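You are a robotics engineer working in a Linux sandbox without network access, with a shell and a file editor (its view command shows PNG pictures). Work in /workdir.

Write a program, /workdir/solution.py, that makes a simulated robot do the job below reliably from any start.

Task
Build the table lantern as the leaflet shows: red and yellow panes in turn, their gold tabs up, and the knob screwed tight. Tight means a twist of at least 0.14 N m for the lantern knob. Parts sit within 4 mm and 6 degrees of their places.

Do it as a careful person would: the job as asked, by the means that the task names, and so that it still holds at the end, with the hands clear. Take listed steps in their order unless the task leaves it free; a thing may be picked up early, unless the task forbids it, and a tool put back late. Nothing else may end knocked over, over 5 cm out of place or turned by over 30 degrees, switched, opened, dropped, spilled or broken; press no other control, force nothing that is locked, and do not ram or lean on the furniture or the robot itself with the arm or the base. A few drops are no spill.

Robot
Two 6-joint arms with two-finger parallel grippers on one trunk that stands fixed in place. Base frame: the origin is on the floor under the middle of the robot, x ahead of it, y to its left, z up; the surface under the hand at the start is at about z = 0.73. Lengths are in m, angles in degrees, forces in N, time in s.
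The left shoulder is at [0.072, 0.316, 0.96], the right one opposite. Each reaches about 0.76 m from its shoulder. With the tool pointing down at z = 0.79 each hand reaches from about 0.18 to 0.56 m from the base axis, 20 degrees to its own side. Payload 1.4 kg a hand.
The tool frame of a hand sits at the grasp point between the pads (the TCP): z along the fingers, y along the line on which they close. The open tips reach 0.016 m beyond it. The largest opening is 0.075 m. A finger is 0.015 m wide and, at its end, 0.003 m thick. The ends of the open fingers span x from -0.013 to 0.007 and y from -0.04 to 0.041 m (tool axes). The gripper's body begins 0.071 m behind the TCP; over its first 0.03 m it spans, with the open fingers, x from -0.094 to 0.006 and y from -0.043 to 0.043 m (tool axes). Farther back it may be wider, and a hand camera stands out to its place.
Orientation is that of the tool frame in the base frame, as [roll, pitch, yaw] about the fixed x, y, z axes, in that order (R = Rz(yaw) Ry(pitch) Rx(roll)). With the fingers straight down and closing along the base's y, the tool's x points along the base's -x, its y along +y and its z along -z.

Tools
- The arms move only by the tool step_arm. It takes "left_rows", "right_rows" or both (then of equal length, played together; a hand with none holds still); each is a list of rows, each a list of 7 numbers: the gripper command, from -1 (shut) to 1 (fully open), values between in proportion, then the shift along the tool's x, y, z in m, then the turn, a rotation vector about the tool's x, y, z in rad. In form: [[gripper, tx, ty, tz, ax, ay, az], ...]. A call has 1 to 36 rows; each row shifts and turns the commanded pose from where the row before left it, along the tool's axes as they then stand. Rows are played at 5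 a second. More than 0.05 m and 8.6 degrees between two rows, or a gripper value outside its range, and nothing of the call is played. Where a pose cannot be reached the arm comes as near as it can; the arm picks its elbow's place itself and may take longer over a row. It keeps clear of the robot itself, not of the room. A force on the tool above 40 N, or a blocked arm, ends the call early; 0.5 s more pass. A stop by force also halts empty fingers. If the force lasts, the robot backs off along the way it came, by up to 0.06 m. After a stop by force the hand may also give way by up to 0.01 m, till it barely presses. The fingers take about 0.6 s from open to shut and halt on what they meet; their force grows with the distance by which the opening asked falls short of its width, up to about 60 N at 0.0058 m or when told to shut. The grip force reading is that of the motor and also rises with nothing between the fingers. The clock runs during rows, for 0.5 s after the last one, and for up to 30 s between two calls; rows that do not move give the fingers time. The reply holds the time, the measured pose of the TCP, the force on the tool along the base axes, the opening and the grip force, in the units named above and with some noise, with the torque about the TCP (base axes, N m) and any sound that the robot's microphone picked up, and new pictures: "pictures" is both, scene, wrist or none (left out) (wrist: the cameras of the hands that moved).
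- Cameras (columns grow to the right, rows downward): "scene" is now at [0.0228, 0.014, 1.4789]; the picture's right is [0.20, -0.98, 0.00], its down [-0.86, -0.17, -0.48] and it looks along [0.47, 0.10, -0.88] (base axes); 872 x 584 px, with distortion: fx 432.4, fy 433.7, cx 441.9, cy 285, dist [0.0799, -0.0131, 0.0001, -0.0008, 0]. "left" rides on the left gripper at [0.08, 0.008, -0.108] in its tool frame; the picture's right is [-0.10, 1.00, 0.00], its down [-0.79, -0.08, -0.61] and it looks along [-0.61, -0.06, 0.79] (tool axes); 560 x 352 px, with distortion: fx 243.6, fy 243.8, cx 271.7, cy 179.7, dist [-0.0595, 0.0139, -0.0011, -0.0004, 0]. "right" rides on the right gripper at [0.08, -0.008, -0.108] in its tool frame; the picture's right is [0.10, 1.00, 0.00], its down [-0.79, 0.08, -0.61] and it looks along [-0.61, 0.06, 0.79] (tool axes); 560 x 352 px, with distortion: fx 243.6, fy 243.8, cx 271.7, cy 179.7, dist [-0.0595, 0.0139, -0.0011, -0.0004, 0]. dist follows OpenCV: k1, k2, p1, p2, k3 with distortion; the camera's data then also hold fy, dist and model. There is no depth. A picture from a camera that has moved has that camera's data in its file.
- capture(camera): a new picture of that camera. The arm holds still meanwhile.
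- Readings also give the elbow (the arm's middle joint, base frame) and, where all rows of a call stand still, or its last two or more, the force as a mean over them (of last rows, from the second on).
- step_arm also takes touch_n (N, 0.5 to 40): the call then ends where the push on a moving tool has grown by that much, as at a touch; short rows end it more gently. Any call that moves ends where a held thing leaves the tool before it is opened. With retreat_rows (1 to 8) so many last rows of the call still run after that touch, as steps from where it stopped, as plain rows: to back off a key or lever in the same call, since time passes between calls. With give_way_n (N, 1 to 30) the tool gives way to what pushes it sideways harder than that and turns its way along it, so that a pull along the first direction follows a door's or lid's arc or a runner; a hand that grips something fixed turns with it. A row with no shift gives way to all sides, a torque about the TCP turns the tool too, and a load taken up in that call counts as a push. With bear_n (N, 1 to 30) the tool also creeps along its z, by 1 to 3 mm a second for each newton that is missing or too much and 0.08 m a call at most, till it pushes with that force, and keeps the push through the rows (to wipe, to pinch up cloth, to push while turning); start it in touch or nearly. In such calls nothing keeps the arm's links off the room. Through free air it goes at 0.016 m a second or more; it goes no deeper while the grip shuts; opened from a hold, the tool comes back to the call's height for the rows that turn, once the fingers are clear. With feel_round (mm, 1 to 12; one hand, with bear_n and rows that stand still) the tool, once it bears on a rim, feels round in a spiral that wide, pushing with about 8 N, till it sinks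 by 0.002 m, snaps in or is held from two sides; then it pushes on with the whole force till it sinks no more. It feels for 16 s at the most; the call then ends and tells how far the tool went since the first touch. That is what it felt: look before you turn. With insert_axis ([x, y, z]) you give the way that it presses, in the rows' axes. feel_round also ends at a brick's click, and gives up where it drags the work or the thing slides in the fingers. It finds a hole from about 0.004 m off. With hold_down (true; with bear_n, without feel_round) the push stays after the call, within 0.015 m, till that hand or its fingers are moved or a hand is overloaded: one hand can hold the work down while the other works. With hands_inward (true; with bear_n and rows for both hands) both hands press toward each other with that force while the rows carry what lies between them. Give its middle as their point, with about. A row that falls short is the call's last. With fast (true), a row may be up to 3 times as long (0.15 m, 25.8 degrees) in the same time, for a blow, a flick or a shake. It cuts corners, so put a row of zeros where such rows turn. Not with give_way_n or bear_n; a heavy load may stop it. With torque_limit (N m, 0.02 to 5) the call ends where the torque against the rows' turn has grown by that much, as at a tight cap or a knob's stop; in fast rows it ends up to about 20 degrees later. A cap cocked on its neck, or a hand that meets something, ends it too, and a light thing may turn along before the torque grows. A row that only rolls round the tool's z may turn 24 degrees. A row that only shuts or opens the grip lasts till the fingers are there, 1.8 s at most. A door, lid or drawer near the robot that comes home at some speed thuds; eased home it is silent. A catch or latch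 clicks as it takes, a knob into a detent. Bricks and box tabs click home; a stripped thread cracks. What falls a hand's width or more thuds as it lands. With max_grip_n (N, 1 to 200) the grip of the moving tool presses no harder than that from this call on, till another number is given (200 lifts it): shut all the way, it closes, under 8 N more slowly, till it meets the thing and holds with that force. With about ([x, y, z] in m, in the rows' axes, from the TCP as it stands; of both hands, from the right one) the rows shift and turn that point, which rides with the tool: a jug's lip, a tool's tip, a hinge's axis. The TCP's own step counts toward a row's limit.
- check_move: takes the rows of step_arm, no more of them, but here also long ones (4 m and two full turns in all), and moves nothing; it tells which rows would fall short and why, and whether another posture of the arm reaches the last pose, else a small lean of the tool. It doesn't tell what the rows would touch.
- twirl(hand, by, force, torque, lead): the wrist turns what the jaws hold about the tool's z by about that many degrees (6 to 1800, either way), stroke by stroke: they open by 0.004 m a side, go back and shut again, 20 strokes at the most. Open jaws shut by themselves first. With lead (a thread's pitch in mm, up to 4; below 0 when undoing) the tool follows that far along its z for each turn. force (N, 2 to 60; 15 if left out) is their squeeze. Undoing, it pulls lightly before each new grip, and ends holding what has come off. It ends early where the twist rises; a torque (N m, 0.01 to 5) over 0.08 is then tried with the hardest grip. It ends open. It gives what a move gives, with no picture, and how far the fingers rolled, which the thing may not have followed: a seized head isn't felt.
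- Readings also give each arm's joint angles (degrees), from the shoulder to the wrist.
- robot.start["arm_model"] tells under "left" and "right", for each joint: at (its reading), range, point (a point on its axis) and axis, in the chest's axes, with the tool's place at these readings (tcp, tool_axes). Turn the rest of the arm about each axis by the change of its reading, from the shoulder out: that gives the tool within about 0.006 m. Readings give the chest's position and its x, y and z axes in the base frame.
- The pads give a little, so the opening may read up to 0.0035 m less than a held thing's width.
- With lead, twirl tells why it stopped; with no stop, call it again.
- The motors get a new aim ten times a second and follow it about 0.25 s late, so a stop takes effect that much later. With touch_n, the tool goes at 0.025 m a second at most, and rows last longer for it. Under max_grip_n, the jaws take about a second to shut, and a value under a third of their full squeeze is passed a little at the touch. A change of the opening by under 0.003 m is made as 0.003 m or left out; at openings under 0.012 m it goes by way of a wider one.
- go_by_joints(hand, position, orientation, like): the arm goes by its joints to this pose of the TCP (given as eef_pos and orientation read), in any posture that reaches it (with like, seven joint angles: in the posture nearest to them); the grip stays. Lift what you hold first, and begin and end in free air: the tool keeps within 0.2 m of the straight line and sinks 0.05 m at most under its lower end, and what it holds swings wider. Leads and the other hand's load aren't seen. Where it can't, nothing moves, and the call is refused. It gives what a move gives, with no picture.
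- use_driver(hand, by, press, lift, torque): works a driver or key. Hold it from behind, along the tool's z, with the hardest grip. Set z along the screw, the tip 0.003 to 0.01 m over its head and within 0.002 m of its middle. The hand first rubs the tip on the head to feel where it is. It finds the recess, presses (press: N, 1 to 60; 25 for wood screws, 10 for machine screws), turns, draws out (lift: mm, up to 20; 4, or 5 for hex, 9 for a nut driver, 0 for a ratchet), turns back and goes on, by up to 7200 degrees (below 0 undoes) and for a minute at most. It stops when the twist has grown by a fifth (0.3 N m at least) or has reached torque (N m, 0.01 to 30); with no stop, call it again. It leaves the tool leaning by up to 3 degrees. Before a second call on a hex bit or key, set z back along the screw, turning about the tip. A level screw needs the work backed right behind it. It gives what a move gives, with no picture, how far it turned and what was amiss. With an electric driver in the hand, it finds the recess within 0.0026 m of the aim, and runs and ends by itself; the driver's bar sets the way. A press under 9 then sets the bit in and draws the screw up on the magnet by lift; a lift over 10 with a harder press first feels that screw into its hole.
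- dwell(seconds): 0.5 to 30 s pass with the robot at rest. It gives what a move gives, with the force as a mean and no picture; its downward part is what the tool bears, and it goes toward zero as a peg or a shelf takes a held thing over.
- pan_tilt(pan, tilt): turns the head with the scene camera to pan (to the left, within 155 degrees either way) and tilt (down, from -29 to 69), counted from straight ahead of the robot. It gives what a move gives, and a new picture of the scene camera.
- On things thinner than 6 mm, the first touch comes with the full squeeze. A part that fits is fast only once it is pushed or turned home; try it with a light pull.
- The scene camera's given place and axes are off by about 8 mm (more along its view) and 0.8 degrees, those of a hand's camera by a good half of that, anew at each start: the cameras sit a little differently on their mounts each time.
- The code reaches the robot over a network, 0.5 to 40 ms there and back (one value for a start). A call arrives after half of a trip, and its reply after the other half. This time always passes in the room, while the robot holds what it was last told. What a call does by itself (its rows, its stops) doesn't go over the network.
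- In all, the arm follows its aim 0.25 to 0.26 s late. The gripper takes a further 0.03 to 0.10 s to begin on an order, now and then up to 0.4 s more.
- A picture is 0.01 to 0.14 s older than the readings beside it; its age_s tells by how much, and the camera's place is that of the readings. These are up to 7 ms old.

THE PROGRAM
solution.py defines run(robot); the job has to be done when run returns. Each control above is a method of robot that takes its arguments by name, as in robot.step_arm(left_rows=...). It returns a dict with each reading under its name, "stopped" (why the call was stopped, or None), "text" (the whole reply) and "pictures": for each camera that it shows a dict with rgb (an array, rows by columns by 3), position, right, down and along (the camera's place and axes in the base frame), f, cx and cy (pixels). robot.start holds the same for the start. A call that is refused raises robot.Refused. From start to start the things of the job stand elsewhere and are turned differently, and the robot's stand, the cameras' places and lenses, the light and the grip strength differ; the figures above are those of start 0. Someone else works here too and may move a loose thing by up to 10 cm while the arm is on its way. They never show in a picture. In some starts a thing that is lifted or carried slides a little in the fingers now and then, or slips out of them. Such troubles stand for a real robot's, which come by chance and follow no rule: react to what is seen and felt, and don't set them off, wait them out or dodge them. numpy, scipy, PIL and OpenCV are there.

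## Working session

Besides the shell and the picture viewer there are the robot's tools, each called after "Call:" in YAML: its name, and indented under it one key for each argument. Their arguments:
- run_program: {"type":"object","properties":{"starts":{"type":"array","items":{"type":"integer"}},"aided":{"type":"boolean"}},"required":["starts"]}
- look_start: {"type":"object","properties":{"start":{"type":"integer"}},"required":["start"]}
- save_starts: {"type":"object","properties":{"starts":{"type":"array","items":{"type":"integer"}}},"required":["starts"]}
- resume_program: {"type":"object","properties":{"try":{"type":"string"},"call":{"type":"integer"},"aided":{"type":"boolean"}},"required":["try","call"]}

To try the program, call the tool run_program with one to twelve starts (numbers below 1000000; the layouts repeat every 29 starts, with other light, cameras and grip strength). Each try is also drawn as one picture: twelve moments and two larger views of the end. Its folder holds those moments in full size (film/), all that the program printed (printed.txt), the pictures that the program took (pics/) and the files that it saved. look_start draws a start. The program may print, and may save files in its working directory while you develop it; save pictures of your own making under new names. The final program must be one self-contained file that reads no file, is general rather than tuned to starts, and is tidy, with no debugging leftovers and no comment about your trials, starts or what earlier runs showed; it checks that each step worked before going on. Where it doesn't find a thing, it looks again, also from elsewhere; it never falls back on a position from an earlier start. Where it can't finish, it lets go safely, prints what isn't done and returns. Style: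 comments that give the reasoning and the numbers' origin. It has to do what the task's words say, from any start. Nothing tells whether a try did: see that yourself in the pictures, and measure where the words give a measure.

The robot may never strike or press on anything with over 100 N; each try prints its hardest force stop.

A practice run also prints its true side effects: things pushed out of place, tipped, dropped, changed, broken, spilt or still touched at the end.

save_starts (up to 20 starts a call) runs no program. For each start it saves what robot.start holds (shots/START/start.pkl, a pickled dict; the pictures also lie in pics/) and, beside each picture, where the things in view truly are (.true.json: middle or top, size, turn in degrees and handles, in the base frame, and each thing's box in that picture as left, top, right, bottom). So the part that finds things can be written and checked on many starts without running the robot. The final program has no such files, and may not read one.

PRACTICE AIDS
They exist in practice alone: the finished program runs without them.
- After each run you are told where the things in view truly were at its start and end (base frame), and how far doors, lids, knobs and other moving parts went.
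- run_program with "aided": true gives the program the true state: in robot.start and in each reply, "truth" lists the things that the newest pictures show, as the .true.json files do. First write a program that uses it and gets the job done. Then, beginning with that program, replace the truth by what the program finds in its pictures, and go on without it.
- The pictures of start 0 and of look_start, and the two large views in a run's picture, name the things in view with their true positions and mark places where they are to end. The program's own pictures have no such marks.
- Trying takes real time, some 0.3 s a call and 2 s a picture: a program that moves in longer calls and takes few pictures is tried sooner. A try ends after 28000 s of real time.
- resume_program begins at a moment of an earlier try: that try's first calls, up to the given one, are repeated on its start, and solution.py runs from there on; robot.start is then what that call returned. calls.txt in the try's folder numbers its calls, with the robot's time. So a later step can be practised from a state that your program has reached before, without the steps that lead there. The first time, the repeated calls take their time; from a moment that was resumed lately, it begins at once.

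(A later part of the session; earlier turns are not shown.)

```bash
cd /workdir; cat build.sh; cat src/a_head.py src/b_shape.py src/c_parts.py
```

```text
#!/bin/sh
# build.sh            -> final solution.py ; build.sh EXP -> with dev hooks and dev/EXP.py
cd /workdir
if [ -z "$1" ]; then cat src/*.py > solution.py; else cat src/*.py dev/hooks.py $(for e in "$@"; do echo dev/$e.py; done) > solution.py; fi
python3 -c "import ast;ast.parse(open('solution.py').read())" && wc -l solution.py
import itertools
from functools import lru_cache

import cv2
import numpy as np
from scipy.spatial import ConvexHull
from scipy.spatial.transform import Rotation

MM = 0.001
DEG = np.pi / 180
EYE = np.eye(4)
X, Y, Z = np.eye(3)


# ---------------------------------------------------------------- rigid motions

def rot(vector):
    """Rotation matrix of a rotation vector (Rodrigues)."""
    return cv2.Rodrigues(np.asarray(vector, float))[0]


def rotvec(matrix):
    return Rotation.from_matrix(matrix[:3, :3]).as_rotvec()


def pose(place=(0, 0, 0), turn=None):
    """4 x 4 pose from a place and a rotation (matrix or rotation vector)."""
    T = np.eye(4)
    T[:3, 3] = place
    if turn is not None:
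        T[:3, :3] = turn if np.ndim(turn) == 2 else rot(turn)
    return T


def inv(T):
    return pose(-T[:3, :3].T @ T[:3, 3], T[:3, :3].T)


def apply(T, points):
    return np.asarray(points) @ T[:3, :3].T + T[:3, 3]


def nudge(T, step):
    """T shifted and turned by a small step given in its own axes."""
    return T @ pose(step[:3], step[3:])


def step_between(A, B):
    """The step, in A's axes, that nudges A to B."""
    D = inv(A) @ B
    return np.r_[D[:3, 3], rotvec(D)]


def adjoint(T):
    """Takes a small step in T's axes to the same motion in the outer axes."""
    R = T[:3, :3]
    return np.block([[R, np.cross(T[:3, 3], R.T).T], [0 * R, R]])


def spread(shift, turn):
    """Standard deviations of a pose from mm and degrees (one number or three each)."""
    return np.r_[np.ones(3) * shift * MM, np.ones(3) * turn * DEG]


def doubt(shift, turn, at=EYE):
    """Covariance of a pose that is off by so many mm and degrees in the frame `at`."""
    root = adjoint(at) * spread(shift, turn)
    return root @ root.T


def raised(T, height):
    return pose(height * Z) @ T


def spins(count):
    return np.array([pose(turn=2 * np.pi * k / count * Z) for k in range(count)])


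def gap_between(A, B):
    """Shift and turn, in the outer axes, that take pose A to pose B."""
    return np.r_[B[:3, 3] - A[:3, 3], rotvec(B[:3, :3] @ A[:3, :3].T)]


def unit(v):
    return v / np.linalg.norm(v, axis=-1, keepdims=True)


def heading(angle):
    return np.array([np.cos(angle), np.sin(angle), 0.0])


def yaw_of(T):
    return np.arctan2(T[1, 0], T[0, 0])


def tilt_of(T):
    return np.arccos(np.clip(T[2, 2], -1, 1))


def wrap(angle, period=2 * np.pi):
    return (angle + period / 2) % period - period / 2


# ---------------------------------------------------------------- shapes

class Shape:
    """A rigid thing: the edges that show in a picture, and convex solids that hide and collide."""

    SPACING = 2.5 * MM      # between edge points: 2 to 4 pixels in a hand camera

    def __init__(self):
        self.points = np.zeros((0, 3))
        self.tangents = np.zeros((0, 3))
        self.lathes = []
        self.planes = np.zeros((0, 4))
        self.first_plane = []
        self.corners = np.zeros((0, 3))
        self.skin = np.zeros((0, 3))

    def add_edges(self, points, tangents, at):
        self.points = np.vstack([self.points, apply(at, points)])
        self.tangents = np.vstack([self.tangents, tangents @ at[:3, :3].T])

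    def line(self, a, b, at=EYE):
        a, b = np.asarray(a, float), np.asarray(b, float)
        count = max(1, int(np.linalg.norm(b - a) / self.SPACING))
        share = (np.arange(count)[:, None] + 0.5) / count
        self.add_edges(a + share * (b - a), np.tile(unit(b - a), (count, 1)), at)

    def loop(self, corners, at=EYE):
        for a, b in zip(corners, np.roll(corners, -1, axis=0)):
            self.line(a, b, at)

    def circle(self, radius, z, at=EYE):
        angle = np.linspace(0, 2 * np.pi, max(12, int(2 * np.pi * radius / self.SPACING)), endpoint=False)
        c, s = np.cos(angle), np.sin(angle)
        self.add_edges(np.c_[radius * c, radius * s, z + 0 * c], np.c_[-s, c, 0 * c], at)

    def solid(self, corners, at=EYE):
        corners = apply(at, corners)
        hull = ConvexHull(corners)
        planes = np.unique(hull.equations.round(6), axis=0)
        self.first_plane.append(len(self.planes))
        self.planes = np.vstack([self.planes, planes])
        self.corners = np.vstack([self.corners, corners])
        # Points all over the surface, one to a cell of 6 mm, stand for the solid as an obstacle.
        shares = np.array([(i, j, 24 - i - j) for i in range(25) for j in range(25 - i)]) / 24
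        points = np.vstack([corners, *(shares @ corners[hull.simplices])])
        self.skin = np.vstack([self.skin, points[np.unique(points // (6 * MM), axis=0, return_index=True)[1]]])

    def prism(self, outline, z0, z1, at=EYE, edges=True):
        low, high = (np.c_[outline, np.full(len(outline), z)] for z in (z0, z1))
        self.solid(np.vstack([low, high]), at)
        if edges:
            self.loop(low, at)
            self.loop(high, at)
            for a, b in zip(low, high):
                self.line(a, b, at)

    def lathe(self, profile, at=EYE, solid=True):
        """A convex turned body from (radius, z) pairs; its outline depends on the view."""
        if solid:
            self.solid(np.vstack([np.c_[polygon(r, 10), np.full(10, z)] for r, z in profile]), at)
        for (r0, z0), (r1, z1) in zip(profile, profile[1:]):
            count = max(1, int(np.hypot(r1 - r0, z1 - z0) / self.SPACING))
            share = (np.arange(count) + 0.5) / count
            self.lathes.append((at, r0 + share * (r1 - r0), z0 + share * (z1 - z0), (r1 - r0) / (z1 - z0)))

    def edges(self, eye):
        """All edge points and their tangents as seen from a place in the shape's own frame."""
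        points, tangents = [self.points], [self.tangents]
        for at, r, z, slope in self.lathes:
            e = apply(inv(at), eye)
            # On the outline the surface normal (cos a, sin a, -slope) is square to the line of sight.
            cosine = (r + slope * (e[2] - z)) / max(np.hypot(e[0], e[1]), 1e-6)
            ok = np.abs(cosine) < 1
            for side in (-1, 1):
                a = np.arctan2(e[1], e[0]) + side * np.arccos(cosine[ok])
                c, s = np.cos(a), np.sin(a)
                points.append(apply(at, np.c_[r[ok] * c, r[ok] * s, z[ok]]))
                tangents.append(unit(np.c_[slope * c, slope * s, 1 + 0 * c]) @ at[:3, :3].T)
        return np.vstack(points), np.vstack(tangents)

    def hides(self, points, eye, grow):
        """Which of the lines from the points to the eye pass through the shape, grown by so much."""
        if not self.first_plane:
            return np.zeros(len(points), bool)
        normals, offsets = self.planes[:, :3], self.planes[:, 3] - grow
        start = (points @ normals.T + offsets).astype(np.float32)
        change = (normals @ eye + offsets).astype(np.float32) - start
        crossing = -start / np.where(np.abs(change) < 1e-9, 1e-9, change)
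        enter = np.maximum.reduceat(np.where(change < 0, crossing, 0), self.first_plane, axis=1)
        leave = np.minimum.reduceat(np.where(change >= 0, crossing, 1), self.first_plane, axis=1)
        return (np.maximum(enter, 0) < np.minimum(leave, 1)).any(axis=1)

    def distance(self, points):
        """A lower bound of each point's distance from the shape; below 0 inside it."""
        heights = points @ self.planes[:, :3].T + self.planes[:, 3]
        return np.maximum.reduceat(heights, self.first_plane, axis=1).min(axis=1)


def polygon(radius, count=6):
    angle = np.arange(count) * 2 * np.pi / count
    return radius * np.c_[np.cos(angle), np.sin(angle)]


def rectangle(length, width):
    return np.array([[1, 1], [-1, 1], [-1, -1], [1, -1]]) * [length / 2, width / 2]




# ---------------------------------------------------------------- the parts
# Sizes are in mm, measured in calibrated pictures. Each part's frame has z up from its bottom;
# the hexagons have a corner on x.

TABLE = 0.73
SOCKETS = [pose(85 * MM * heading(k * 60 * DEG)) for k in range(6)]
# A slot's y points outward, as a pane's does, and its x along the side.
SLOTS = [pose(73.6 * MM * heading((k * 60 + 30) * DEG), (k - 1) * 60 * DEG * Z) for k in range(6)]
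COLLARS = [pose(np.array([55 * i, 27 * j, 20]) * MM) for i in (-1, 0, 1) for j in (-1, 1)]
BAYS = [pose(np.array([0, 50 * i - 125, 14]) * MM) for i in range(6)]
NEEDED = {'post': 0.4, 'roof': 0.4}
FLOOR, POST, PEG, CROWN, PANE = np.array([26.5, 141, 13, 12, 153]) * MM


def mm(*values):
    return np.array(values, float) * MM


def add_rails(shape, profile, edges):
    """The pair of rails on each side of a hexagon, from (distance to the slot's middle, z) pairs."""
    for at in SLOTS:
        for side in (-1, 1):
            shape.solid(mm(*[(x, side * y, z) for y, z in profile for x in (-35, 35)]), at)
            for y, z in edges:
                shape.line(mm(-31, side * y, z), mm(31, side * y, z), at)


def foot_shape():
    shape = Shape()
    shape.prism(polygon(112 * MM), 2.3 * MM, 11.8 * MM)
    shape.prism(polygon(106.1 * MM), 16.5 * MM, 26.2 * MM)
    for radius, top, at in [(24.7, 38, EYE)] + [(11.1, 40, at) for at in SOCKETS]:
        shape.lathe(mm((radius, 26.2), (radius, top)), at)
        shape.circle(radius * MM, top * MM, at)
    add_rails(shape, [(3, 26.2), (3, 35.3), (5.8, 37.3), (8.3, 37.3), (8.3, 26.2)], [(5.8, 37.3), (8.3, 37.3), (8.3, 26.2)])
    return shape


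def crown_shape():
    shape = Shape()
    for at in SOCKETS:
        shape.lathe(mm((11.1, 0), (11.1, 11.7)), at)
        for radius, z in mm((11.1, 0), (11.1, 11.7), (5.1, 11.7)):
            shape.circle(radius, z, at)
    add_rails(shape, [(3.2, 0), (3.2, 9.7), (5, 11.7), (11, 11.7), (11, 0)], [(3.2, 0), (5, 11.7), (11, 11.7), (11, 0)])
    return shape


def candle_shape():
    shape = Shape()
    shape.lathe(mm((19, 0), (19, 70)))
    shape.circle(19 * MM, 0)
    shape.circle(19 * MM, 70 * MM)
    shape.lathe(mm((2, 74), (5, 81), (1, 94)))
    return shape


def post_shape(shape=None, at=EYE):
    shape = shape or Shape()
    for radius, low, high in [(4.5, 1, 13), (7.5, 13, 22), (7.5, 42, 99), (7.5, 119, 128), (4.5, 128, 140)]:
        shape.lathe(mm((radius, low), (radius, high)), at)
    for radius, z in mm((3.8, 0), (7.5, 13), (7.5, 128), (3.8, 141)):
        shape.circle(radius, z, at)
    shape.prism(polygon(6.5 * MM, 8), 13 * MM, 128 * MM, at, edges=False)
    return shape


def stand_shape():
    shape = Shape()
    shape.prism(rectangle(150 * MM, 95 * MM), 0, 17 * MM)
    for at in COLLARS:
        shape.lathe(mm((10.7, -3), (10.7, 14)), at)
        shape.circle(10.7 * MM, 14 * MM, at)
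    return shape


def pane_shape(shape=None, at=EYE):
    shape = shape or Shape()
    shape.prism(rectangle(59.6 * MM, 5 * MM), 0, PANE, at)
    for y in (-2.5, 2.5):
        shape.loop(mm((-26.3, y, 14.5), (26.3, y, 14.5), (26.3, y, 124.5), (-26.3, y, 124.5)), at)
        for z in (144.3, 150.7):
            shape.line(mm(-16, y, z), mm(16, y, z), at)
    return shape


def rack_shape():
    shape = Shape()
    shape.prism(rectangle(84 * MM, 284 * MM), 0, 12.4 * MM)
    for at in BAYS:
        for y in (-5, 5):
            shape.prism(rectangle(73 * MM, 4 * MM), 0, 23 * MM, at @ pose(mm(0, y, 0)))
    return shape


def roof_shape(whole=True):
    """Not whole: only the boss and its stud count in a picture."""
    shape = Shape()
    for radius, low, high in mm((70.3, 0, 8.2), (79, 8.2, 23.3), (108, 23.3, 27.1)):
        shape.prism(polygon(radius), low, high, edges=whole)
    ridge = mm((107.2, 27.2), (73.6, 34.1), (44.4, 45.7), (17.7, 64.3))
    for (r0, z0), (r1, z1) in zip(ridge, ridge[1:]):
        shape.solid(np.vstack([np.c_[polygon(r), np.full(6, z - MM)] for r, z in ((r0, z0), (r1, z1))]))
        for corner in spins(6) if whole else []:
            rod = corner @ pose([r0, 0, z0], np.arctan2(r1 - r0, z1 - z0) * Y)
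            shape.lathe([(1.8 * MM, 0), (1.8 * MM, np.hypot(r1 - r0, z1 - z0))], rod, solid=False)
    shape.lathe(mm((14.7, 64.5), (14.7, 86.5)))
    shape.circle(14.7 * MM, 64.5 * MM)
    shape.circle(14.7 * MM, 86.5 * MM)
    shape.lathe(mm((2.7, 86.5), (2.7, 97), (1.7, 99)))
    return shape


def knob_shape():
    shape = Shape()
    shape.lathe(mm((14, 0), (14, 16), (5.7, 21.4)))
    shape.lathe(mm((5.7, 21.4), (8.3, 27.2), (2.6, 36.5)))
    for radius, z in mm((14, 0), (14, 16), (2.6, 36.5)):
        shape.circle(radius, z)
    return shape


@lru_cache(maxsize=None)
def jaw_shape(gap):
    """Fingers and gripper body in the tool's frame, at an opening in mm."""
    shape = Shape()
    for side in (-1, 1):
        def corners(*points):
            return mm(*[(x, side * (gap / 2 + y), z) for x, y, z in points])

        # Cross-sections: z, the far edge's x, the pad's y, the back's y. The near face is at x = 6.
        sections = [(15, -7, -0.6, 2.9), (-12.3, -31, 0.9, 7.3), (-50, -66, 3, 23.1), (-66, -80, 4, 27)]
        for pair in zip(sections, sections[1:]):
            shape.solid(corners(*[(x, y, z) for z, far, pad, back in pair for x in (6, far) for y in (pad, back)]))
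        lines = [((6, 2.85, 12.8), (6, 7.3, -12.3)), ((6, 7.3, -12.3), (6, 23.1, -50))]
        if gap > 30:
            lines += [((-6.8, -0.58, 12.8), (-47, 2.1, -30)), ((6, -0.58, 12.8), (6, 3, -50))]
        for line in lines:
            shape.line(*corners(*line))
    shape.solid(mm(*[(x, y, z) for x in (-94, 7) for y in (-52, 52) for z in (-65, -100)]))
    return shape


def wrist_shape():
    """The gripper's motor and the hand camera on its stalk, in the tool's frame."""
    shape = Shape()
    shape.prism(polygon(40 * MM, 8), -200 * MM, -100 * MM, pose(mm(-44, 0, 0)), edges=False)
    shape.prism(rectangle(34 * MM, 48 * MM), -28 * MM, 3 * MM, pose(mm(80, 0, -108), -37.6 * DEG * Y), edges=False)
    shape.solid(mm(*[(x, y, z) for x in (-10, 85) for y in (-15, 15) for z in (-115, -145)]))
    return shape


def link_shape(length, near, far):
    """A link along z; it stands out by `near` on the inside of the arm's bend and by `far` outside."""
    shape = Shape()
    shape.solid(mm(*[(x, y, z) for x in (near, -far) for y in (-38, 38) for z in (-35, length + 35)]))
    return shape


def trunk_shape():
    """The robot's own platform and the pole of its head, in the room's frame."""
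    shape = Shape()
    for y in np.arange(-387, 388, 86):
        shape.prism(rectangle(130 * MM, 86 * MM), 0.77, 0.872, pose(mm(100, y, 0)), edges=False)
    for z in np.arange(0.87, 1.5, 0.1):
        shape.prism(polygon(36 * MM, 8), z, z + 0.1, pose(mm(-55, 0, 0)), edges=False)
    return shape
```

```bash
cd /workdir; cat src/d_view.py src/e_kin.py src/f_belief.py
```

```text
# ---------------------------------------------------------------- pictures

class View:
    """One picture, with its lens and the edge maps that shapes are matched against."""

    BINS = 8                # edge directions told apart in the coarse search

    def __init__(self, picture):
        self.rgb = picture['rgb'].astype(np.float32) / 255
        self.height, self.width = self.rgb.shape[:2]
        self.focal = np.array([picture['f'], picture.get('fy', picture['f'])])
        self.centre = np.array([picture['cx'], picture['cy']])
        self.dist = np.asarray(picture.get('dist', np.zeros(5)), float)
        axes = np.c_[picture['right'], picture['down'], picture['along']]
        self.read = pose(picture['position'], Rotation.from_matrix(axes).as_matrix())
        # Edges are located in the picture as it is, but their strength counts against the
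        # brightness around them, so that dark wood in shadow weighs like a lit table.
        self.smooth = cv2.GaussianBlur(self.rgb, (0, 0), 0.6)
        self.level = np.sqrt(cv2.GaussianBlur(self.rgb.max(axis=2), (0, 0), 2.0) + 0.05)
        self.maps = {}

    def project(self, points):
        """Pixels of points given in the camera's frame."""
        x, y = np.moveaxis(points[..., :2] / np.maximum(points[..., 2:], 0.01), -1, 0)
        k1, k2, p1, p2, k3 = self.dist
        r2 = np.minimum(x * x + y * y, 3.0)     # the lens formula holds only inside the picture
        radial = 1 + r2 * (k1 + r2 * (k2 + r2 * k3))
        u = x * radial + 2 * p1 * x * y + p2 * (r2 + 2 * x * x)
        v = y * radial + 2 * p2 * x * y + p1 * (r2 + 2 * y * y)
        return np.stack([u, v], axis=-1) * self.focal + self.centre

    def rays(self, pixels):
        """Lines of sight (z = 1) of pixels."""
        matrix = np.array([[self.focal[0], 0, self.centre[0]], [0, self.focal[1], self.centre[1]], [0, 0, 1]])
        flat = cv2.undistortPoints(np.asarray(pixels, float).reshape(-1, 1, 2), matrix, self.dist)[:, 0]
        return np.c_[flat, np.ones(len(flat))]

    def inside(self, pixels, margin=3):
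        return ((pixels > margin) & (pixels < [self.width - 1 - margin, self.height - 1 - margin])).all(axis=-1)

    @staticmethod
    def sample(image, pixels):
        """Image values at a table (rows x columns x 2) of pixels."""
        return cv2.remap(image, pixels.astype(np.float32), None, cv2.INTER_LINEAR, borderMode=cv2.BORDER_REPLICATE)

    def edge_map(self, reach):
        """For each direction, how well an edge runs within about `reach` pixels of each pixel."""
        if reach not in self.maps:
            gx, gy = (cv2.Sobel(self.smooth, cv2.CV_32F, *order, scale=1 / 8) for order in ((1, 0), (0, 1)))
            xx, xy, yy = ((a * b).sum(axis=2) / self.level ** 2 for a, b in ((gx, gx), (gx, gy), (gy, gy)))
            layers = []
            for angle in np.arange(self.BINS) * np.pi / self.BINS:
                c, s = np.cos(angle), np.sin(angle)
                across = np.maximum(c * c * xx + 2 * c * s * xy + s * s * yy, 0)
                layer = (across / (xx + yy + 1e-6)) ** 3 * across / (across + 0.08 ** 2)
                if reach > 1:
                    disc = cv2.getStructuringElement(cv2.MORPH_ELLIPSE, (reach | 1, reach | 1))
                    layer = cv2.dilate(layer.astype(np.float32), disc)
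                layer = cv2.GaussianBlur(layer.astype(np.float32), (0, 0), 0.6 * reach)
                # Clutter has edges everywhere; taking off part of the local mean keeps it from attracting.
                layer -= 0.5 * cv2.GaussianBlur(layer, (0, 0), 2 * reach + 3)
                layer[[0, -1]] = layer[:, [0, -1]] = 0
                layers.append(layer)
            self.maps[reach] = np.array(layers)
        return self.maps[reach]

    def edge_score(self, pixels, normals, reach):
        """Edge-map values at the pixels, for edges with these normals."""
        layer = np.rint(np.arctan2(normals[..., 1], normals[..., 0]) * self.BINS / np.pi).astype(int) % self.BINS
        column = np.clip(pixels[..., 0] + 0.5, 0, self.width - 1).astype(int)
        row = np.clip(pixels[..., 1] + 0.5, 0, self.height - 1).astype(int)
        return self.edge_map(reach)[layer, row, column]

    def nearest_edges(self, pixels, normals, reach):
        """Along each normal: the distance to the likeliest edge, its weight (0: none) and its way to the light."""
        step = 0.5
        steps = np.arange(-reach - 1.5, reach + 1.51, step)
        along = normals[:, ::-1] * [1, -1]
        line = pixels[:, None] + steps[None, :, None] * normals[:, None]
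        profile = sum(self.sample(self.smooth, line + t * along[:, None]) for t in (-1, 0, 1)) / 3
        change = profile[:, 2:] - profile[:, :-2]
        slope = np.linalg.norm(change, axis=2) / self.sample(self.level, pixels[:, None])
        before, middle, after = slope[:, :-2], slope[:, 1:-1], slope[:, 2:]
        steps = steps[2:-2]
        merit = middle * ((middle >= before) & (middle > after)) * np.exp(-0.5 * (steps / (0.6 * reach)) ** 2)
        best = (np.arange(len(pixels)), merit.argmax(axis=1))
        bend = np.minimum(before[best] - 2 * middle[best] + after[best], -1e-9)
        distance = steps[best[1]] + step * np.clip(0.5 * (before[best] - after[best]) / bend, -0.5, 0.5)
        # Grain alone gives slopes up to about 0.02.
        weight = np.clip((middle[best] - 0.02) / 0.08, 0, 1) * (merit[best] > 0)
        return distance, weight, unit(change[:, 1:-1][best] + 1e-9).sum(axis=1) / np.sqrt(3)


def visible_edges(view, shape, T, hiders):
    """The edge points of a shape at T (camera frame) that show: points, tangents in its own frame.

    hiders lists (shape, pose in the camera frame, margin) of all else that may be in the way.
    """
    eye = inv(T)[:3, 3]
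    points, tangents = shape.edges(eye)
    seen = apply(T, points)
    keep = (seen[:, 2] > 0.03) & view.inside(view.project(seen))
    points, tangents = points[keep], tangents[keep]
    for other, place, margin in [(shape, T, -0.3 * MM)] + hiders:
        back = inv(place)
        keep = ~other.hides(apply(back @ T, points), back[:3, 3], margin)
        points, tangents = points[keep], tangents[keep]
    return points, tangents


def edge_pixels(view, T, points, tangents):
    """Pixels, picture normals and foreshortening (pixels per edge point) of edge points."""
    pixels = view.project(apply(T, points))
    along = view.project(apply(T, points + 0.1 * Shape.SPACING * tangents)) - pixels
    length = np.linalg.norm(along, axis=1) + 1e-9
    return pixels, along[:, ::-1] * [1, -1] / length[:, None], 10 * length




# ---------------------------------------------------------------- kinematics

class Linkage:
    """One arm in closed form. Joints: swing, shoulder, elbow, wrist pitch, wrist yaw, roll.

    The three middle joints bend in one upright plane and are counted from straight up;
    the lengths and ranges are those of robot.start['arm_model'].
    """

    SHOULDER, UPPER, FORE, CRANK, WRIST = 0.02, 0.264, 0.245, 0.06, 0.074
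    TCP = np.array([0.044, 0, 0.166])       # from the wrist's centre, in the tool's axes
    LOW = np.array([-140, -88, 14, -88, -88, -118]) * DEG       # the elbow is stretched at 14
    HIGH = np.array([140, 118, 175, 88, 88, 118]) * DEG

    def __init__(self, start, side):
        points = np.array(start['arm_model'][side]['point']) + start['chest position']
        self.base = np.array([*points[0, :2], points[1, 2]])

    def frames(self, q):
        """Tool pose, and a point on and the axis of each joint, for joint angles (... x 6)."""
        swing, shoulder, elbow, pitch, yaw, roll = np.moveaxis(q, -1, 0)
        out = np.stack([np.cos(swing), np.sin(swing), 0 * swing], axis=-1)
        across = np.cross(Z, out)

        def leaning(angle):
            return np.sin(angle)[..., None] * out + np.cos(angle)[..., None] * Z

        bend = shoulder + elbow + pitch
        points = [self.base + 0 * out, self.base + self.SHOULDER * out]
        points.append(points[-1] + self.UPPER * leaning(shoulder))
        points.append(points[-1] + self.FORE * leaning(shoulder + elbow) + self.CRANK * leaning(shoulder + elbow - np.pi / 2))
        points += 2 * [points[-1] + self.WRIST * leaning(bend)]
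        hinge = leaning(bend + np.pi / 2)
        z = np.cos(yaw)[..., None] * leaning(bend) - np.sin(yaw)[..., None] * across
        x = np.cos(roll)[..., None] * hinge + np.sin(roll)[..., None] * np.cross(z, hinge)
        T = np.zeros(q.shape[:-1] + (4, 4))
        T[..., :3, :3] = np.stack([x, np.cross(z, x), z], axis=-1)
        T[..., :3, 3] = points[-1] + T[..., :3, :3] @ self.TCP
        T[..., 3, 3] = 1
        return T, np.stack(points, axis=-2), np.stack([Z + 0 * out, across, across, across, hinge, z], axis=-2)

    def tool(self, q):
        return self.frames(q)[0]

    def joints(self, T):
        """Joint angles for tool poses (... x 4 x 4); out of reach, the elbow comes out below its range."""
        centre = T[..., :3, 3] - T[..., :3, :3] @ self.TCP - self.base
        swing = np.arctan2(centre[..., 1], centre[..., 0])
        c, s = np.cos(swing)[..., None], np.sin(swing)[..., None]
        out, across = c * T[..., 0, :3] + s * T[..., 1, :3], c * T[..., 1, :3] - s * T[..., 0, :3]
        bend = np.arctan2(out[..., 2], T[..., 2, 2]) % (2 * np.pi)
        reach = np.hypot(centre[..., 0], centre[..., 1]) - self.SHOULDER - self.WRIST * np.sin(bend)
        rise = centre[..., 2] - self.WRIST * np.cos(bend)
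        fore = np.hypot(self.FORE, self.CRANK)
        cosine = (reach ** 2 + rise ** 2 - self.UPPER ** 2 - fore ** 2) / (2 * self.UPPER * fore)
        knee = np.arccos(np.clip(cosine, -1, 1)) - np.maximum(cosine - 1, 0)
        shoulder = np.arctan2(reach, rise) - np.arctan2(fore * np.sin(knee), self.UPPER + fore * np.cos(knee))
        elbow = knee + np.arctan2(self.CRANK, self.FORE)
        return np.stack([swing, shoulder, elbow, bend - shoulder - elbow,
                         -np.arcsin(np.clip(across[..., 2], -1, 1)), np.arctan2(across[..., 0], across[..., 1])], axis=-1)

    def room(self, q):
        """The least angle left to the end of any joint's range; the elbow's stretch counts a third."""
        low = (q - self.LOW) * [1, 1, 1 / 3, 1, 1, 1]
        return np.minimum(low, self.HIGH - q).min(axis=-1)


def grasp(place, facing, pitch):
    """Tool pose at a place: the fingers point down, then swing up by pitch toward the heading `facing`."""
    return pose(place, rot(facing * Z) @ rot((np.pi - pitch) * Y))


# ---------------------------------------------------------------- what is known, and how well

FIXED = np.zeros((6, 6))


class Belief:
    """One Kalman filter over the errors of all things, cameras and arms.

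    The readings are off by up to 6 degrees and the fits are about a millimetre wide, so every
    picture serves both to place the things in it and to calibrate the arm that took it.
    """

    SIZE = 220

    def __init__(self):
        self.cover = np.zeros((self.SIZE, self.SIZE))
        self.members = []

    def enrol(self, member, cover):
        start = self.members[-1].block.stop if self.members else 0
        member.block = slice(start, start + len(cover))
        self.members.append(member)
        self.loosen(member.block, cover)

    def loosen(self, block, cover):
        self.cover[block, block] += cover

    def recast(self, block, jacobian):
        """Makes a block's errors a linear function of all present errors."""
        self.cover[block] = jacobian @ self.cover
        self.cover[:, block] = self.cover @ jacobian.T

    def learn(self, jacobian, surprise, noise):
        shared = self.cover @ jacobian.T
        gain = np.linalg.solve(jacobian @ shared + noise, shared.T).T
        self.cover -= gain @ shared.T
        self.cover = (self.cover + self.cover.T) / 2
        for member in self.members:
            member.correct(gain[member.block] @ surprise)


class Thing:
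    """A part, a holder or a camera, posed in its parent: the room (None), another thing or an arm."""

    def __init__(self, belief, name, shape=None, parent=None, T=EYE, cover=FIXED):
        self.belief, self.name, self.shape, self.parent, self.T = belief, name, shape, parent, T
        self.slip = FIXED       # how it may be found shifted without warning
        self.lost = False
        belief.enrol(self, cover)

    def put(self, parent, T, cover, slip=FIXED):
        """Gives it a new pose that owes nothing to the old one."""
        self.parent, self.T, self.slip, self.lost = parent, T, slip, False
        self.belief.recast(self.block, np.zeros((6, Belief.SIZE)))
        self.belief.loosen(self.block, cover)

    def pass_to(self, parent, cover, slip):
        """Gives it a new parent where it stands; cover is what the change may do to its pose."""
        T = self.world()
        self.belief.recast(self.block, adjoint(inv(T)) @ (self.jacobian() - parent.jacobian()))
        self.belief.loosen(self.block, cover)
        self.parent, self.T, self.slip = parent, inv(parent.world()) @ T, slip

    def world(self):
        return self.parent.world() @ self.T if self.parent else self.T

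    def jacobian(self):
        """Its motion in the room's axes for each error in the filter."""
        J = self.parent.jacobian() if self.parent else np.zeros((6, Belief.SIZE))
        J[:, self.block] = adjoint(self.world())
        return J

    def correct(self, step):
        self.T = nudge(self.T, step)


def edge_slopes(view, T, points, normals):
    """How far each edge point moves across its edge, in pixels, for each small step of the pose."""
    seen = apply(T, points)
    pixels = view.project(seen)
    slope = np.stack([((view.project(seen + 1e-5 * axis) - pixels) * normals).sum(axis=1) for axis in T[:3, :3].T], axis=1) / 1e-5
    return np.c_[slope, np.cross(points, slope)]


class Fit:
    """The pose of a shape in a picture, found near a forecast T whose covariance is `cover`."""

    def __init__(self, view, shape, T, cover, hiders):
        self.view, self.forecast = view, T
        self.cover = cover + doubt(0.05, 0.02)
        self.step, self.information = np.zeros(6), np.zeros((6, 6))
        self.share = self.length = 0.0
        points, tangents = visible_edges(view, shape, T, hiders)
        if len(points) < 15:
            return
        _, normals, lengths = edge_pixels(view, T, points, tangents)
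        slopes = edge_slopes(view, T, points, normals)
        blur = np.percentile(np.sqrt(((slopes @ self.cover) * slopes).sum(axis=1)), 90)
        if blur > 1.2:
            self.search(points, normals, lengths, blur)
            points, tangents = visible_edges(view, shape, self.pose(), hiders)
        if len(points) >= 15:
            self.refine(points, tangents)

    def pose(self):
        return nudge(self.forecast, self.step)

    def search(self, points, normals, lengths, blur):
        """Breeds random poses toward the best overlap with ever sharper edge maps."""
        random = np.random.default_rng(0)
        chosen = np.argsort(random.random(len(points)) / np.minimum(lengths, 2.5))[:240]
        points, normals = points[chosen], normals[chosen]
        root = np.linalg.cholesky(self.cover)
        draws = random.normal(size=(int(min(400 * blur, 5000)), 6))
        draws[0] = 0
        for reach, kept in [(9, 100), (9, 60), (5, 40), (5, 30), (3, 30), (3, 20), (1, 20), (1, 10)]:
            if reach > 1.5 * blur + 1.5:
                continue
            steps = draws @ root.T
            turned = points @ Rotation.from_rotvec(steps[:, 3:]).as_matrix().transpose(0, 2, 1)
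            pixels = self.view.project(apply(self.forecast, turned + steps[:, None, :3]).astype(np.float32))
            score = self.view.edge_score(pixels, normals[None], reach).mean(axis=1) - 0.003 * (draws ** 2).sum(axis=1)
            best = draws[np.argsort(-score)[:kept]]
            a, b, c = best[random.integers(kept, size=(3, 500))]
            draws = np.vstack([best, a + 0.6 * (b - c)])
        self.step = root @ draws[0]

    def refine(self, points, tangents):
        """Draws each edge point to the nearest edge in the picture, by robust least squares.

        Blur and gloss shift all edges toward the dark by up to half a pixel. That shift is fitted
        too, for on a slender part it would pass for several millimetres of distance.
        """
        prior, bias = np.linalg.inv(self.cover), 0.0
        for reach in (3, 2.5, 2, 2, 1.5, 1.5):
            T = self.pose()
            pixels, normals, lengths = edge_pixels(self.view, T, points, tangents)
            distance, strength, lighter = self.view.nearest_edges(pixels, normals, reach)
            slopes = edge_slopes(self.view, T, points, normals)
            lengths = np.minimum(lengths, 2.5)
            # Neighbouring points err alike, so each 2.5 pixels of edge count with an error of 1 pixel.
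            miss = distance - bias * lighter
            weight = strength * lengths / 2.5 / (1 + (4 * miss / reach) ** 2)
            to_bias = weight * lighter / (weight @ lighter ** 2 + 1 / 0.4 ** 2)
            weighted = slopes.T * weight - np.outer(slopes.T @ (weight * lighter), to_bias)
            self.information = weighted @ slopes
            change = np.linalg.solve(self.information + prior, weighted @ distance - prior @ self.step)
            self.step, bias = self.step + change, to_bias @ (distance - slopes @ change)
        self.bias = bias
        self.seen = points[strength > 0.2]
        self.length = lengths.sum()
        self.share = lengths[(np.abs(miss) < 0.7) & (strength > 0.2)].sum() / self.length

    def reading(self):
        """What the picture alone says: the step from the forecast, and its covariance."""
        faint = 1e-4 * np.linalg.inv(self.cover)
        noise = np.linalg.inv(self.information + faint)
        step = self.step + noise @ np.linalg.solve(self.cover, self.step)
        # Shading and small errors of the shapes leave an outline off by 0.3 mm and 0.3 pixels, however
        # long it is. That tells most on the distance and the tilt, which are judged by its size.
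        middle = self.seen.mean(axis=0)
        sight = middle - inv(self.pose())[:3, 3]
        size = np.linalg.norm(np.cross(self.seen - middle, unit(sight)), axis=1).mean()
        error = np.hypot(0.3 * MM, 0.3 * np.linalg.norm(sight) / self.view.focal[0])
        depth = np.r_[sight * error / size, 0, 0, 0]
        return step, noise + np.outer(depth, depth) + doubt(0.3, 0.6 * error / size / DEG, pose(middle))
```

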